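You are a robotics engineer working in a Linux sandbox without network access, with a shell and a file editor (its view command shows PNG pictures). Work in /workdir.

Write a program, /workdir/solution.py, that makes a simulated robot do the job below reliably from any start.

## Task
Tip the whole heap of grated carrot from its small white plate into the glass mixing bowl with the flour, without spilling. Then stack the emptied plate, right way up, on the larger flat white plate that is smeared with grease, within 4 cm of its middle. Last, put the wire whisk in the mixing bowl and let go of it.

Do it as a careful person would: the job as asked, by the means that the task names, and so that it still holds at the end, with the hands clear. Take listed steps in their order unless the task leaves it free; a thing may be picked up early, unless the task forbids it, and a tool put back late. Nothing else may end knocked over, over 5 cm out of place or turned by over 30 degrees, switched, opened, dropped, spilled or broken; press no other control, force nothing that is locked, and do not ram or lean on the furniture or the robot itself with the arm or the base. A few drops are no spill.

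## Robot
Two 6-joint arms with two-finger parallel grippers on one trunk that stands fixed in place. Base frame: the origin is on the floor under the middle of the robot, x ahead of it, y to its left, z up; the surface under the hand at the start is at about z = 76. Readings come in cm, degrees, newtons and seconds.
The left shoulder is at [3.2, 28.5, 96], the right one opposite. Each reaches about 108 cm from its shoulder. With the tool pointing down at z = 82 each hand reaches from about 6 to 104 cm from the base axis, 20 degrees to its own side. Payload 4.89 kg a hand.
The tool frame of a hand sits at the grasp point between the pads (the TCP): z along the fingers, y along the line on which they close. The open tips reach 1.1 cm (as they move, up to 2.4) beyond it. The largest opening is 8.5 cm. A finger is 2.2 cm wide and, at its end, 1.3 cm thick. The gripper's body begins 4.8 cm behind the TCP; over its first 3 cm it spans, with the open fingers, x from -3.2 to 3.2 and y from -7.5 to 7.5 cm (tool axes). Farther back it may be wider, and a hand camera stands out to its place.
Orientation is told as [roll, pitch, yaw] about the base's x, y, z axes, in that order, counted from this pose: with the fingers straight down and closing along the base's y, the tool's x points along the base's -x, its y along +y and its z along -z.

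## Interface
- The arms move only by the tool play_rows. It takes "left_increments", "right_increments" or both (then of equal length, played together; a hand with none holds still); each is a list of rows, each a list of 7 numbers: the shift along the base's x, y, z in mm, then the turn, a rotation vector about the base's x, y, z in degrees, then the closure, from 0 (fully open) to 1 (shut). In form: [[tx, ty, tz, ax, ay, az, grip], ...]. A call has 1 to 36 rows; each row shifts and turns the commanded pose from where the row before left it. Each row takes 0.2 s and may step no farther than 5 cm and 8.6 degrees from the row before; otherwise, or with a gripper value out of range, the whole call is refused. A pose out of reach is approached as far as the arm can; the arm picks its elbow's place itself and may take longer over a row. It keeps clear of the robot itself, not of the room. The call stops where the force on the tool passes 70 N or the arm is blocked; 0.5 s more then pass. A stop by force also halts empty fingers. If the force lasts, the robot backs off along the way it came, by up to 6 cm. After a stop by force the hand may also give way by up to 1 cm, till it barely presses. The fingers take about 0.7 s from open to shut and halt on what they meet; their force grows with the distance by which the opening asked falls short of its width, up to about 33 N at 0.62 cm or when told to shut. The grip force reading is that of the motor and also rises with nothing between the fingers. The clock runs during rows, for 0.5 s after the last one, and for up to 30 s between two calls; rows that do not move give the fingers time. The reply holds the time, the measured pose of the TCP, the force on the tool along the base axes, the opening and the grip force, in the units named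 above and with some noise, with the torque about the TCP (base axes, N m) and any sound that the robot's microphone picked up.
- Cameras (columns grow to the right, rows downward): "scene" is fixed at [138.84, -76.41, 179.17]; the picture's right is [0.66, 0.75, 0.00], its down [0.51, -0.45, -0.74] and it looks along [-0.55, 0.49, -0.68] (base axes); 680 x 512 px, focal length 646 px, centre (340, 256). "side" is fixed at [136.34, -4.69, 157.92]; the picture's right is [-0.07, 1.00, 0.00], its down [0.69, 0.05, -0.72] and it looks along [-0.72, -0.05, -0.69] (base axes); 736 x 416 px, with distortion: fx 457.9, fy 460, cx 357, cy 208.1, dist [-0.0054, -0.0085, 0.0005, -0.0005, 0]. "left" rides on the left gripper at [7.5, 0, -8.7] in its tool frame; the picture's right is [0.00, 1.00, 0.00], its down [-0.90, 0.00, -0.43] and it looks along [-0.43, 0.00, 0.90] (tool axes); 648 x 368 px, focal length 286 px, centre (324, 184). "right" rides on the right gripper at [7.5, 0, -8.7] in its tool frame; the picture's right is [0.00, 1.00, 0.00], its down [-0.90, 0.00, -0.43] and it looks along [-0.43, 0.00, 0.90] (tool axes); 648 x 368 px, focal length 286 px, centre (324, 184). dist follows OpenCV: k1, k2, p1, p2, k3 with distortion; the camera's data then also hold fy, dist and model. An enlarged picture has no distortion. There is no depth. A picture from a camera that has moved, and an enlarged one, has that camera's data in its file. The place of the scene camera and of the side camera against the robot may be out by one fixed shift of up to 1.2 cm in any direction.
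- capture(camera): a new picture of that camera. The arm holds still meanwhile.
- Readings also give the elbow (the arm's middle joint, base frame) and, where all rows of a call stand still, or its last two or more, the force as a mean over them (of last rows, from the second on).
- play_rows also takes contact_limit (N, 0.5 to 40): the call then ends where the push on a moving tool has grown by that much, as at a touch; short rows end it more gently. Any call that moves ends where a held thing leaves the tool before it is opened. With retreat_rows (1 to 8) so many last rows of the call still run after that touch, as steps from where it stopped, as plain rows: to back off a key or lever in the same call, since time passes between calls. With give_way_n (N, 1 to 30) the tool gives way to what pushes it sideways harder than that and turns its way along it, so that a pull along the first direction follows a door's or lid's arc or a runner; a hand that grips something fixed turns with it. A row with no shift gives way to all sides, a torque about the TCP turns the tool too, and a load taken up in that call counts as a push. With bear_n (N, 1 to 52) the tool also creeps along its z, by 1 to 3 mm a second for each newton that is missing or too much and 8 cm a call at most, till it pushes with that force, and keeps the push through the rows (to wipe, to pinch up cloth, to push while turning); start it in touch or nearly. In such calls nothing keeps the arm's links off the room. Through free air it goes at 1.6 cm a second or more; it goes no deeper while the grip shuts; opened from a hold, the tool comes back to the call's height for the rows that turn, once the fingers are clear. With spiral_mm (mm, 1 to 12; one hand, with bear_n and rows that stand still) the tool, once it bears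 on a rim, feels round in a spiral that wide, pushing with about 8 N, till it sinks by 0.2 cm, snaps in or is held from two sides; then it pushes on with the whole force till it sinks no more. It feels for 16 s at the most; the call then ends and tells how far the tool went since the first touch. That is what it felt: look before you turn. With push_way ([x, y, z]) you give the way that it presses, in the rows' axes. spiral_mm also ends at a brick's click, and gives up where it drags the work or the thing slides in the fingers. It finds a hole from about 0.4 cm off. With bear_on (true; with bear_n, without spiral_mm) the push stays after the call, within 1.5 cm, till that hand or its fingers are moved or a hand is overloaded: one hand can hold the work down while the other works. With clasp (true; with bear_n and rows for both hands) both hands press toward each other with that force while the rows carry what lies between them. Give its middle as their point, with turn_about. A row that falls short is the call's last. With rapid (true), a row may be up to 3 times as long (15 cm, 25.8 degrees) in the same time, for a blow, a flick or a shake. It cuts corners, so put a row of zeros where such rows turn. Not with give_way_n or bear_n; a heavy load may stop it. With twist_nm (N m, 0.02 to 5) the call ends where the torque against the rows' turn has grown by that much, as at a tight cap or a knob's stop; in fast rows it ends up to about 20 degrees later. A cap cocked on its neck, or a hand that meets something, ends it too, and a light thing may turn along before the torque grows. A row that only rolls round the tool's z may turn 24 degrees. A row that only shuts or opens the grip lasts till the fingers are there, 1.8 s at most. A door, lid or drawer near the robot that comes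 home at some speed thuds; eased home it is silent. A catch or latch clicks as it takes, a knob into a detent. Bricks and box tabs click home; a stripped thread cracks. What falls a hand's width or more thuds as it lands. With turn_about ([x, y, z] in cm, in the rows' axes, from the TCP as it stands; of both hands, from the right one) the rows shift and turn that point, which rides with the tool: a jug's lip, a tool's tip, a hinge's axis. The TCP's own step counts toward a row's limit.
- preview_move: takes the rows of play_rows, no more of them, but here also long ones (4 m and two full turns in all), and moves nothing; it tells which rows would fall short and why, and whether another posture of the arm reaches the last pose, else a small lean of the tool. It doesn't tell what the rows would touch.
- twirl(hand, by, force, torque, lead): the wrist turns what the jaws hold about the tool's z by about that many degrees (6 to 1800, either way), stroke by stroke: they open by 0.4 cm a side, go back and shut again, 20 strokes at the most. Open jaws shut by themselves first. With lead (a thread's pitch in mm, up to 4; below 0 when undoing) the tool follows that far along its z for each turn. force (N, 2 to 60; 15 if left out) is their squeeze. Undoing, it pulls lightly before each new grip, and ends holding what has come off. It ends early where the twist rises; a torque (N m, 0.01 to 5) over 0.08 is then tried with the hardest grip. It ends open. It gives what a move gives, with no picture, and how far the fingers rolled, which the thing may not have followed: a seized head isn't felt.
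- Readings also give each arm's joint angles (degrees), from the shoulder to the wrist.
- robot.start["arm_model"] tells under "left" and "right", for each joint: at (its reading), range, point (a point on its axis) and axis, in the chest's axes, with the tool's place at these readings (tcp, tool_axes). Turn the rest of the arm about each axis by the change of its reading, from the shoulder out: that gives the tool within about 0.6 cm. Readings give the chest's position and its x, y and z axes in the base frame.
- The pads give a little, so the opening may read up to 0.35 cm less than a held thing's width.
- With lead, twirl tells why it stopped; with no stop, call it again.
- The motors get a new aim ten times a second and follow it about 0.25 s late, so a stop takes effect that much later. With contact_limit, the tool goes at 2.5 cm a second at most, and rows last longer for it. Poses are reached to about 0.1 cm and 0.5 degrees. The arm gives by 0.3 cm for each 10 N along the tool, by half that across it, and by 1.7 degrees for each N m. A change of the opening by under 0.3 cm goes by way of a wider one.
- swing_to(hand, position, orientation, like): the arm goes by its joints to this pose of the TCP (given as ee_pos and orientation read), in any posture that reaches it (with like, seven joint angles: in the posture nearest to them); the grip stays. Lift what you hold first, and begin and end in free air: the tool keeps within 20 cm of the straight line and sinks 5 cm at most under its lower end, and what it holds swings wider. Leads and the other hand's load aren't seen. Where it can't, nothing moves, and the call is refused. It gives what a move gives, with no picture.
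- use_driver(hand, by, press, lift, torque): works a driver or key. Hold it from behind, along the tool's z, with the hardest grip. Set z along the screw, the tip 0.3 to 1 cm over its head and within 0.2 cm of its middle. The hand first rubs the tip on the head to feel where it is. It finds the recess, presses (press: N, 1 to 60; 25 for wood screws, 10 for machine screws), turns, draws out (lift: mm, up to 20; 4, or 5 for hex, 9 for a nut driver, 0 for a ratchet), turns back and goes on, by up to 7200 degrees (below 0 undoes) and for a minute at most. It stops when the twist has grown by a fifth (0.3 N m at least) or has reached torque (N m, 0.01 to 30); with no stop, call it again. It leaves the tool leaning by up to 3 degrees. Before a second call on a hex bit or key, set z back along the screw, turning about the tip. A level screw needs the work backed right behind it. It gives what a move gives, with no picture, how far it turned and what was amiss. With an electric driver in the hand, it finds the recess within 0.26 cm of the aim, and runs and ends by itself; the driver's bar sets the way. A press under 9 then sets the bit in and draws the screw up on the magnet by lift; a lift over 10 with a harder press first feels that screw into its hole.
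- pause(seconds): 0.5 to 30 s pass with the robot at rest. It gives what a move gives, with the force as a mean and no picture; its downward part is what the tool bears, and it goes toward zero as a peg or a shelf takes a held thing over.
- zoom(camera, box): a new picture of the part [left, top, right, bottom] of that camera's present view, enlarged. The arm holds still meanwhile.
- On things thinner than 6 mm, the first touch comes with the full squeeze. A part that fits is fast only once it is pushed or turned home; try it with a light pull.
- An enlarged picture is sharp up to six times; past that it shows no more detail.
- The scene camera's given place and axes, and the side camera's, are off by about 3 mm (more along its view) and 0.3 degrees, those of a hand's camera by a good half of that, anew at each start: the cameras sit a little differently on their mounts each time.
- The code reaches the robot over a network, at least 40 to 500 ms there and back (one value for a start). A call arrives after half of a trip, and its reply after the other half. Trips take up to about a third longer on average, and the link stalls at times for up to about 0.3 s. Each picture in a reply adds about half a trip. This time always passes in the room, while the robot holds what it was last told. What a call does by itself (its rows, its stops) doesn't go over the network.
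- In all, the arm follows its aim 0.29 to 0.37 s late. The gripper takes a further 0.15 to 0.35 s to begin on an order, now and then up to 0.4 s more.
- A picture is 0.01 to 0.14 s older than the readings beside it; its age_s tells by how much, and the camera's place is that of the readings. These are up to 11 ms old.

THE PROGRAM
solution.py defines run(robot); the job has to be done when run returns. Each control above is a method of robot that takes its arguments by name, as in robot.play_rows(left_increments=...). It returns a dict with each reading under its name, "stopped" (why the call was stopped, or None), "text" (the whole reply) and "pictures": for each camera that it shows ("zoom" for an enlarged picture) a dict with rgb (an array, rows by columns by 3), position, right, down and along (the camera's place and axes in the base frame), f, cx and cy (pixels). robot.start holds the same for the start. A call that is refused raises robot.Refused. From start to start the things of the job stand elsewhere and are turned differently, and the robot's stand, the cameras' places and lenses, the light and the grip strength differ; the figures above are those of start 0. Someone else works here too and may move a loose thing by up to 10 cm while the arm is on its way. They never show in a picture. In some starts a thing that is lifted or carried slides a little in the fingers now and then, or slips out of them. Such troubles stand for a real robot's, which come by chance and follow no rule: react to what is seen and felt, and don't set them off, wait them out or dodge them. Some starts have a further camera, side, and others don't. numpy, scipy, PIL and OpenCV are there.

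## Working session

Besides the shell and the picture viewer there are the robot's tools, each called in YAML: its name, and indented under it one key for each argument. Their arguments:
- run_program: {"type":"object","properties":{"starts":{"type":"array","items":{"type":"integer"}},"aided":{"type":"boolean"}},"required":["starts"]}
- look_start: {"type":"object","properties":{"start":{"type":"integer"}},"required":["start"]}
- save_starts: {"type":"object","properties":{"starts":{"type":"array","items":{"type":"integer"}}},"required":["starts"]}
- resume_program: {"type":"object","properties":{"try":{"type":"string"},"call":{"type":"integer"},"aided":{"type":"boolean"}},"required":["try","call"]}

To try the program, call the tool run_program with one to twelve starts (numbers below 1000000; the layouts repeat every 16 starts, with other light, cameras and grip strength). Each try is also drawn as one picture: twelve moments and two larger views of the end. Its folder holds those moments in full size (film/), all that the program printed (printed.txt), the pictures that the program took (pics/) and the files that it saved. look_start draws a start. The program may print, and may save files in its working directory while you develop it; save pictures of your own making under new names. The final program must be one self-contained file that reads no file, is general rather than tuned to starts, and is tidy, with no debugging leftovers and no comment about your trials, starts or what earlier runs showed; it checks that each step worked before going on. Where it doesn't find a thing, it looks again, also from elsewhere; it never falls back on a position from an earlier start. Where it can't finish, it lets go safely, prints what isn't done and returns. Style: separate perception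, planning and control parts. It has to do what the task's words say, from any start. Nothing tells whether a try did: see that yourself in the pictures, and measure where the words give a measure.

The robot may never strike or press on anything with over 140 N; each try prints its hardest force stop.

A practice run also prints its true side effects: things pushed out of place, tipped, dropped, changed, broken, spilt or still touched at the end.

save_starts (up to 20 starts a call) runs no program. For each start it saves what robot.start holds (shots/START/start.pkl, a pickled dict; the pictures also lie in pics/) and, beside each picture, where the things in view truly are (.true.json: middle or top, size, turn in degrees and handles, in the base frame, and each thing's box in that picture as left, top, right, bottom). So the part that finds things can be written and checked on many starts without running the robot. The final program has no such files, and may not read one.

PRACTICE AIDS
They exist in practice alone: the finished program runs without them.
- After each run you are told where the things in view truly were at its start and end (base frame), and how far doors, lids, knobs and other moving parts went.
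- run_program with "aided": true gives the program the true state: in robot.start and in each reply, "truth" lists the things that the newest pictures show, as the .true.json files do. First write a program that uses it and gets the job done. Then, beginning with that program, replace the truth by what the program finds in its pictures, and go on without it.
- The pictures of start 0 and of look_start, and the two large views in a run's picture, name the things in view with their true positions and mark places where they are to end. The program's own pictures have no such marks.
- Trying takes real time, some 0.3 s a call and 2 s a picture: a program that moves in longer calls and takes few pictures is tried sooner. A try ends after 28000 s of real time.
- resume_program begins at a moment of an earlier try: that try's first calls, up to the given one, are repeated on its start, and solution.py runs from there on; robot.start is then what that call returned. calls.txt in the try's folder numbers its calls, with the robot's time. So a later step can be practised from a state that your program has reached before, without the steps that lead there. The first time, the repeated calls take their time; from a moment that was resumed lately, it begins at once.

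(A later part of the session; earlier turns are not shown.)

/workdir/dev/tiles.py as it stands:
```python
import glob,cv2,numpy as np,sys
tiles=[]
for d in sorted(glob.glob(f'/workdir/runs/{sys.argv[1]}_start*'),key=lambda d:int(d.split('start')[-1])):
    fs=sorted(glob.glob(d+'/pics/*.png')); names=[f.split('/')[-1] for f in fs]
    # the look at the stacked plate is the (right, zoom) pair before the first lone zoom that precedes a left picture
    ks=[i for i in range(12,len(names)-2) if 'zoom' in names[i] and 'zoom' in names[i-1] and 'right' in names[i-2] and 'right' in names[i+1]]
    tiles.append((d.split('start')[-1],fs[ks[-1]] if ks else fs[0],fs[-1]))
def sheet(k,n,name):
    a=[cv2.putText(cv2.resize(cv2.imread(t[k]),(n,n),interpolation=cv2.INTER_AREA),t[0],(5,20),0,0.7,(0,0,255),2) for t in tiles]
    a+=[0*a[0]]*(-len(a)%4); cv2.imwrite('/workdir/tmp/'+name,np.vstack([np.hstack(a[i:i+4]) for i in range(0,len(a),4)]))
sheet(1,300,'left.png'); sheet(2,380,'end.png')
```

run_program:
  starts: [48001,48005,48008,48011,640002,640003,640006,720010,720012,720013,960004,960015]
  aided: false

```text
start 48001: the program ran to its end; ended at 281 s after 115 calls; force stops 0; side effects: none; picture: runs/041_start48001/film.png
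truly, at the start (base frame, cm): plate middle [90.9, -16.8, 77.6], turned -90.0 degrees; glass mixing bowl middle [93.3, 2.5, 80.5], turned -90.0 degrees; used side plate middle [47.5, -8.9, 77.0], turned 129.0 degrees; whisk middle [79.4, 21.2, 77.9], turned -11.0 degrees; cereal bowl middle [74.5, -33.5, 79.4], turned -90.0 degrees; striped place mat middle [79.6, 21.3, 76.1], turned -90.0 degrees
truly, at the end (base frame, cm): plate middle [47.5, -9.0, 78.1], turned -91.0 degrees; glass mixing bowl middle [93.2, 2.4, 80.5], turned -90.0 degrees; used side plate middle [47.5, -8.9, 77.0], turned 129.0 degrees; whisk middle [88.7, 4.4, 84.4], turned -24.0 degrees; cereal bowl middle [74.5, -33.5, 79.4], turned -90.0 degrees
The job is done.

start 48005: the program ran to its end; ended at 285 s after 114 calls; force stops 0; side effects: none; picture: runs/041_start48005/film.png
truly, at the start (base frame, cm): plate middle [90.9, -21.8, 77.6], turned -90.0 degrees; glass mixing bowl middle [93.3, -2.5, 80.5], turned -90.0 degrees; used side plate middle [47.6, -6.7, 77.0], turned 23.0 degrees; whisk middle [79.4, 16.2, 77.9], turned -11.0 degrees
truly, at the end (base frame, cm): plate middle [47.8, -7.2, 78.1], turned -96.0 degrees; glass mixing bowl middle [93.2, -2.6, 80.5], turned -90.0 degrees; used side plate middle [47.6, -6.7, 77.0], turned 23.0 degrees; whisk middle [88.9, -0.3, 84.4], turned -27.0 degrees; cereal bowl middle [74.5, -38.5, 79.4], turned -90.0 degrees
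The job is done.

start 48008: the program ran to its end; ended at 293 s after 114 calls; force stops 0; side effects: none; picture: runs/041_start48008/film.png
truly, at the start (base frame, cm): plate middle [90.9, -21.8, 77.6], turned -90.0 degrees; glass mixing bowl middle [93.3, -2.5, 80.5], turned -90.0 degrees; used side plate middle [51.3, -18.8, 77.0], turned -5.0 degrees; whisk middle [79.4, 16.2, 77.9], turned -11.0 degrees
truly, at the end (base frame, cm): plate middle [51.2, -18.7, 78.1], turned -106.0 degrees; glass mixing bowl middle [93.2, -2.6, 80.5], turned -90.0 degrees; used side plate middle [51.3, -18.8, 77.0], turned -5.0 degrees; whisk middle [88.9, -0.3, 84.4], turned -28.0 degrees; cereal bowl middle [74.5, -38.5, 79.4], turned -90.0 degrees
The job is done.

start 48011: the program ran to its end; ended at 266 s after 108 calls; force stops 0; side effects: none; picture: runs/041_start48011/film.png
truly, at the start (base frame, cm): plate middle [90.9, -26.7, 77.6], turned -90.0 degrees; glass mixing bowl middle [93.3, -7.5, 80.5], turned -90.0 degrees; used side plate middle [48.4, -21.0, 77.0], turned -95.0 degrees; whisk middle [79.4, 11.2, 77.9], turned -11.0 degrees
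truly, at the end (base frame, cm): plate middle [48.7, -21.1, 78.1], turned -119.0 degrees; glass mixing bowl middle [93.2, -7.5, 80.5], turned -90.0 degrees; used side plate middle [48.4, -21.0, 77.0], turned -95.0 degrees; whisk middle [88.9, -5.1, 84.3], turned -30.0 degrees; cereal bowl middle [74.5, -43.5, 79.4], turned -90.0 degrees
The job is done.

start 640002: the program ran to its end; ended at 312 s after 125 calls; force stops 0; side effects: none; picture: runs/041_start640002/film.png
truly, at the start (base frame, cm): plate middle [95.9, -26.8, 77.6], turned -90.0 degrees; glass mixing bowl middle [98.3, -7.5, 80.5], turned -90.0 degrees; used side plate middle [51.9, -17.1, 77.0], turned -165.0 degrees; whisk middle [84.4, 11.2, 77.9], turned -11.0 degrees
truly, at the end (base frame, cm): plate middle [52.4, -17.2, 78.1], turned -120.0 degrees; glass mixing bowl middle [98.2, -7.6, 80.5], turned -90.0 degrees; used side plate middle [51.9, -17.1, 77.0], turned -165.0 degrees; whisk middle [93.7, -5.7, 84.3], turned -24.0 degrees; cereal bowl middle [79.5, -43.5, 79.4], turned -90.0 degrees
Trying to put the whisk in the bowl: the whisk slipped out of the fingers.
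The job is done.

start 640003: the program ran to its end; ended at 384 s after 145 calls; force stops 0; side effects: none; picture: runs/041_start640003/film.png
truly, at the start (base frame, cm): plate middle [90.9, -21.8, 77.6], turned -90.0 degrees; glass mixing bowl middle [93.3, -2.5, 80.5], turned -90.0 degrees; used side plate middle [50.5, -17.3, 77.0], turned 15.0 degrees; whisk middle [79.4, 16.2, 77.9], turned -11.0 degrees; cereal bowl middle [74.5, -38.5, 79.4], turned -90.0 degrees; mug middle [78.8, -9.0, 80.4], turned 134.0 degrees
truly, at the end (base frame, cm): plate middle [50.5, -17.3, 78.1], turned -117.0 degrees; glass mixing bowl middle [93.2, -2.5, 80.5], turned -90.0 degrees; used side plate middle [50.5, -17.3, 77.0], turned 15.0 degrees; whisk middle [88.9, -0.3, 84.5], turned -28.0 degrees; cereal bowl middle [74.5, -38.5, 79.4], turned -90.0 degrees
Trying to tip the carrot into the bowl: the carrot plate slipped out of the fingers.
The job is done.

start 640006: the program ran to its end; ended at 369 s after 138 calls; force stops 0; side effects: none; picture: runs/041_start640006/film.png
truly, at the start (base frame, cm): plate middle [95.9, -16.8, 77.6], turned -90.0 degrees; glass mixing bowl middle [98.3, 2.5, 80.5], turned -90.0 degrees; used side plate middle [58.4, -12.9, 77.0], turned -171.0 degrees; whisk middle [84.4, 21.2, 77.9], turned -11.0 degrees; cereal bowl middle [79.5, -33.5, 79.4], turned -90.0 degrees
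truly, at the end (base frame, cm): plate middle [58.5, -12.9, 78.1], turned -88.0 degrees; glass mixing bowl middle [98.2, 2.4, 80.5], turned -90.0 degrees; used side plate middle [58.4, -12.9, 77.0], turned -171.0 degrees; whisk middle [93.8, 4.5, 84.0], turned -23.0 degrees; cereal bowl middle [79.5, -33.5, 79.4], turned -90.0 degrees
Trying to tip the carrot into the bowl: the plate was sliding out of the fingers.
The job is done.

start 720010: the program ran to its end; ended at 321 s after 114 calls; force stops 0; side effects: none; picture: runs/041_start720010/film.png
truly, at the start (base frame, cm): plate middle [85.9, -21.8, 77.6], turned -90.0 degrees; glass mixing bowl middle [88.3, -2.5, 80.5], turned -90.0 degrees; used side plate middle [40.5, -16.9, 77.0], turned 151.0 degrees; whisk middle [74.4, 16.2, 77.9], turned -11.0 degrees
truly, at the end (base frame, cm): plate middle [40.2, -16.9, 78.1], turned -118.0 degrees; glass mixing bowl middle [88.2, -2.6, 80.5], turned -90.0 degrees; used side plate middle [40.5, -16.9, 77.0], turned 151.0 degrees; whisk middle [83.9, -0.2, 84.4], turned -28.0 degrees; cereal bowl middle [69.5, -38.5, 79.4], turned -90.0 degrees
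The job is done.

start 720012: the program ran to its end; ended at 352 s after 134 calls; force stops 0; side effects: none; picture: runs/041_start720012/film.png
truly, at the start (base frame, cm): plate middle [95.9, -21.8, 77.6], turned -90.0 degrees; glass mixing bowl middle [98.3, -2.5, 80.5], turned -90.0 degrees; used side plate middle [51.9, -12.3, 77.0], turned 52.0 degrees; whisk middle [84.4, 16.2, 77.9], turned -11.0 degrees
truly, at the end (base frame, cm): plate middle [51.9, -12.4, 78.1], turned -104.0 degrees; glass mixing bowl middle [98.2, -2.5, 80.5], turned -90.0 degrees; used side plate middle [51.9, -12.3, 77.0], turned 52.0 degrees; whisk middle [93.8, -0.5, 84.4], turned -26.0 degrees; cereal bowl middle [79.5, -38.5, 79.4], turned -90.0 degrees
Trying to tip the carrot into the bowl: the plate was sliding out of the fingers.
The job is done.

start 720013: the program ran to its end; ended at 349 s after 135 calls; force stops 0; side effects: none; picture: runs/041_start720013/film.png
truly, at the start (base frame, cm): plate middle [90.9, -21.8, 77.6], turned -90.0 degrees; glass mixing bowl middle [93.3, -2.5, 80.5], turned -90.0 degrees; used side plate middle [52.3, -20.2, 77.0], turned 152.0 degrees; whisk middle [79.4, 16.2, 77.9], turned -11.0 degrees; striped place mat middle [79.6, 16.3, 76.1], turned -90.0 degrees
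truly, at the end (base frame, cm): plate middle [52.4, -20.3, 78.1], turned -115.0 degrees; glass mixing bowl middle [93.2, -2.6, 80.5], turned -90.0 degrees; used side plate middle [52.3, -20.2, 77.0], turned 152.0 degrees; whisk middle [88.9, -0.1, 84.1], turned -28.0 degrees; cereal bowl middle [74.5, -38.5, 79.4], turned -90.0 degrees
Trying to tip the carrot into the bowl: the plate was sliding out of the fingers.
The job is done.

start 960004: the program ran to its end; ended at 292 s after 112 calls; force stops 0; side effects: none; picture: runs/041_start960004/film.png
truly, at the start (base frame, cm): plate middle [85.9, -16.7, 77.6], turned -90.0 degrees; glass mixing bowl middle [88.3, 2.5, 80.5], turned -90.0 degrees; used side plate middle [42.0, -9.3, 77.0], turned 175.0 degrees; whisk middle [74.4, 21.2, 77.9], turned -11.0 degrees
truly, at the end (base frame, cm): plate middle [42.2, -9.1, 78.1], turned -96.0 degrees; glass mixing bowl middle [88.2, 2.5, 80.5], turned -90.0 degrees; used side plate middle [42.0, -9.3, 77.0], turned 175.0 degrees; whisk middle [83.9, 4.6, 84.6], turned -25.0 degrees; cereal bowl middle [69.5, -33.5, 79.4], turned -90.0 degrees
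The job is done.

start 960015: the program ran to its end; ended at 281 s after 116 calls; force stops 0; side effects: none; picture: runs/041_start960015/film.png
truly, at the start (base frame, cm): plate middle [90.9, -26.8, 77.6], turned -90.0 degrees; glass mixing bowl middle [93.3, -7.5, 80.5], turned -90.0 degrees; used side plate middle [51.3, -11.8, 77.0], turned 3.0 degrees; whisk middle [79.4, 11.2, 77.9], turned -11.0 degrees
truly, at the end (base frame, cm): plate middle [51.4, -11.6, 78.1], turned -90.0 degrees; glass mixing bowl middle [93.2, -7.5, 80.5], turned -90.0 degrees; used side plate middle [51.4, -11.8, 77.0], turned 3.0 degrees; whisk middle [88.8, -5.3, 84.4], turned -30.0 degrees; cereal bowl middle [74.5, -43.5, 79.4], turned -90.0 degrees
The job is done.
```

```bash
cd /workdir && python3 dev/tiles.py 041 && python3 - <<'EOF'
import glob,cv2,numpy as np
a=[]
for r in ('040','041'):
  for d in sorted(glob.glob(f'/workdir/runs/{r}_start*'),key=lambda d:int(d.split('start')[-1])):
    f=sorted(glob.glob(d+'/film/*.png'))[-1]; im=cv2.imread(f); h,w=im.shape[:2]; im=cv2.resize(im[:, int(w*.083):int(w*.917)],(320,240),interpolation=cv2.INTER_AREA)
    a.append(cv2.putText(im,d.split('start')[-1],(5,20),0,0.6,(0,0,255),2))
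cv2.imwrite('tmp/fin.png',np.vstack([np.hstack(a[i:i+6]) for i in range(0,24,6)]))
EOF
cmp solution.py runs/041_start48001/solution.py && cmp solution.py runs/040_start32000/solution.py && echo same; grep -nE "open\(|pickle|truth|print\(|TODO|debug" solution.py; ls runs/02[268]_*/notes.txt 2>/dev/null | wc -l
```

```text
same
999:        print("Not done: " + "; ".join(name for name, _ in steps) + "." if steps else "The job is done.")
1008:                print(f"Trying to {name}: {trouble}.")
32
```

View /workdir/tmp/left.png

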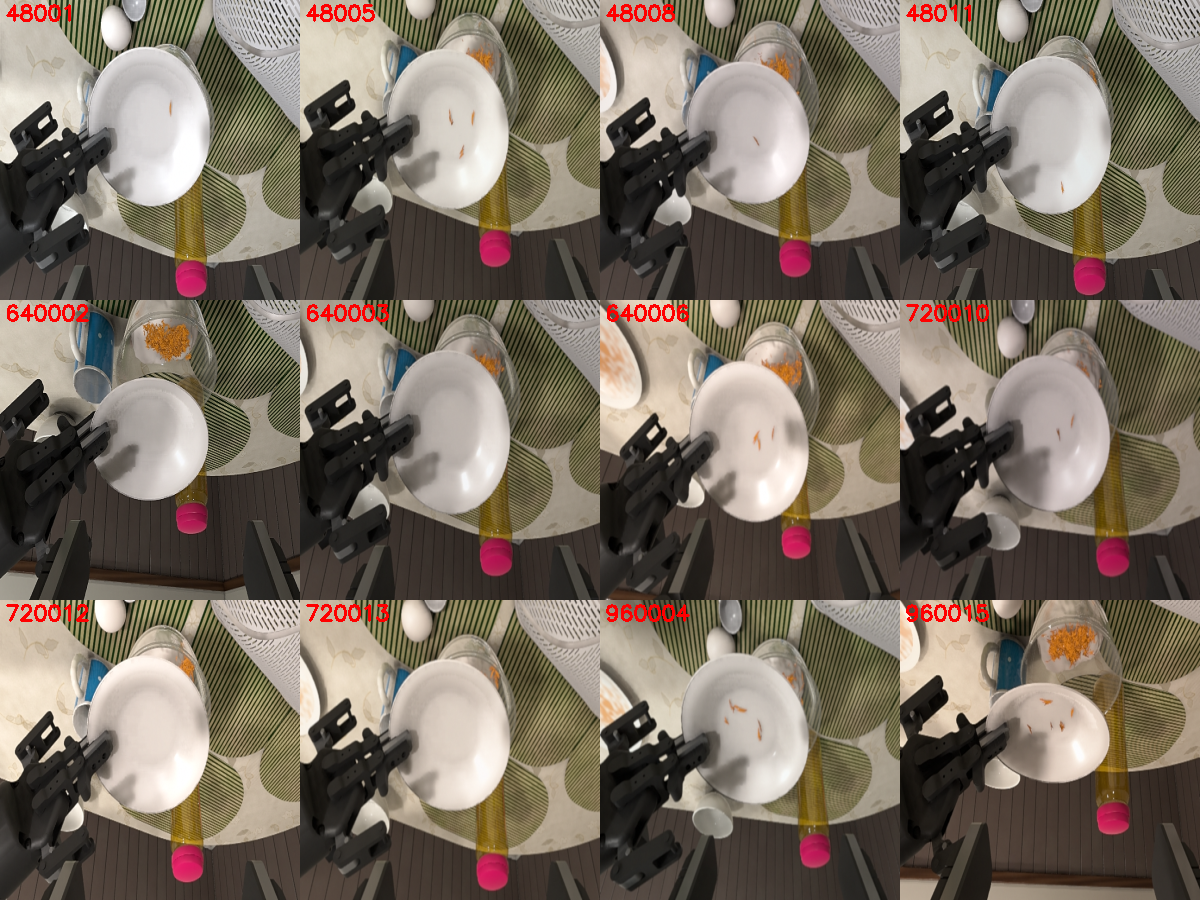

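View /workdir/tmp/fin.png

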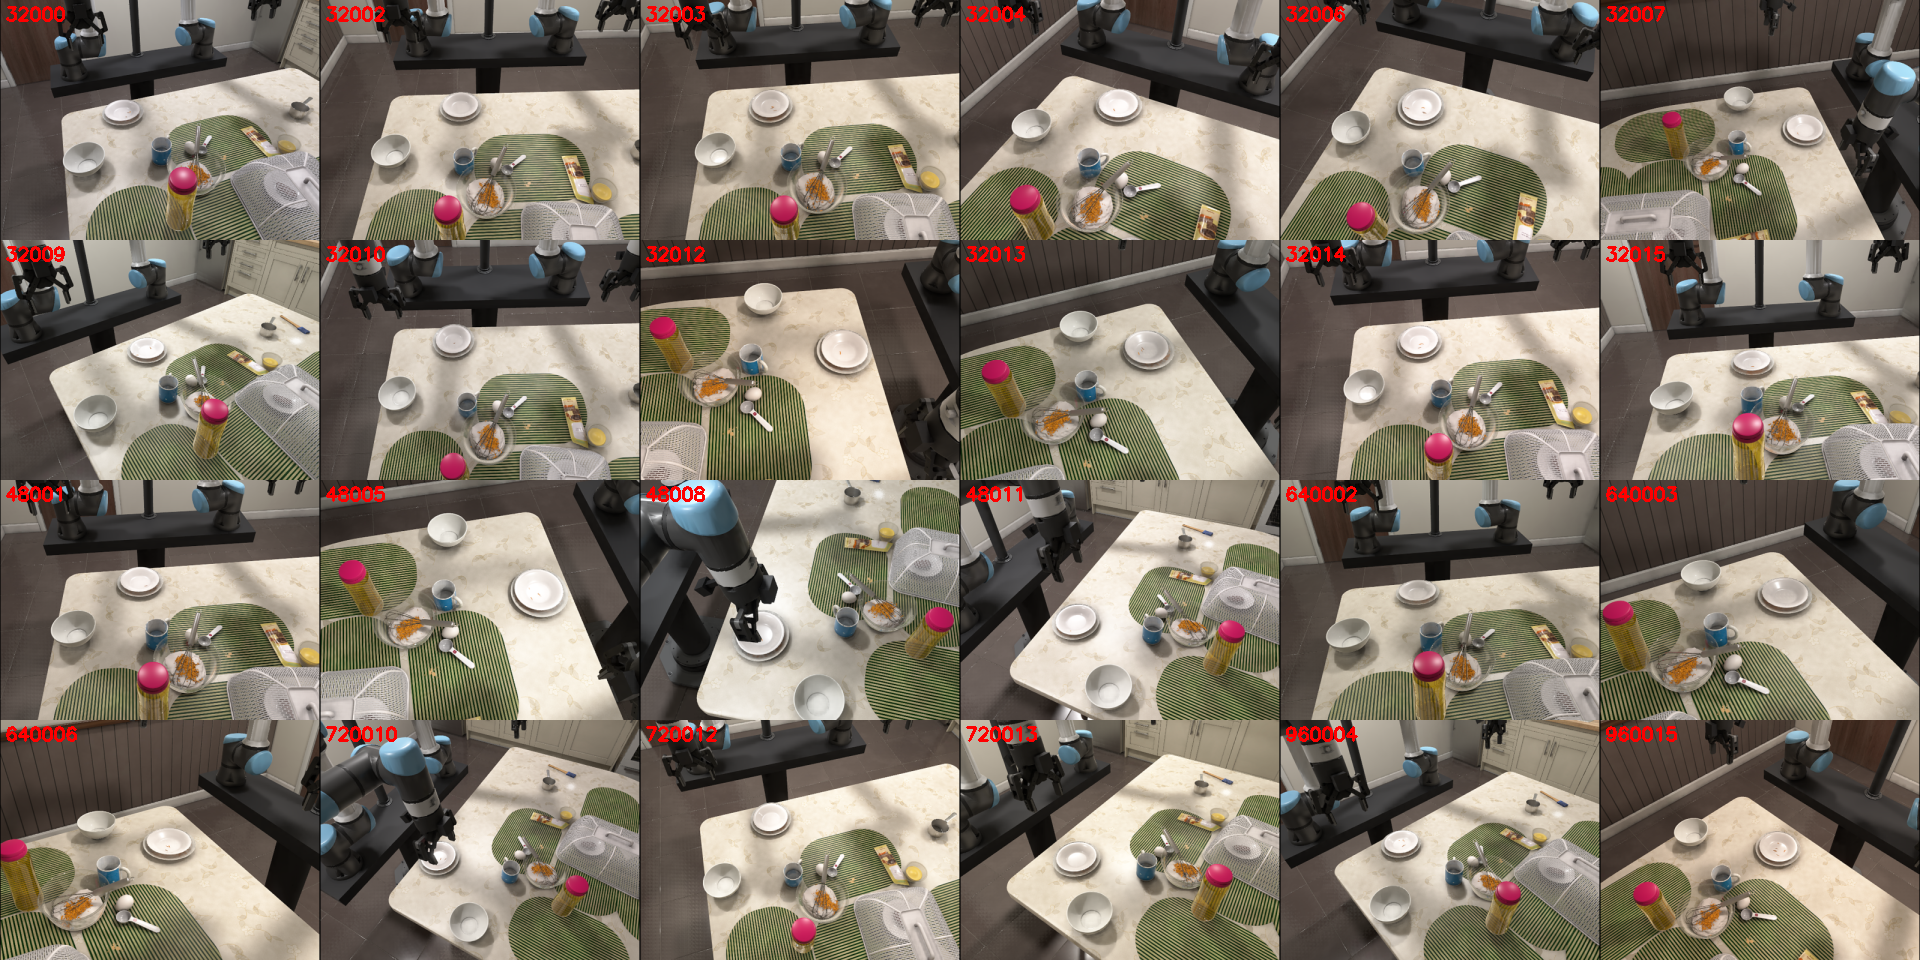

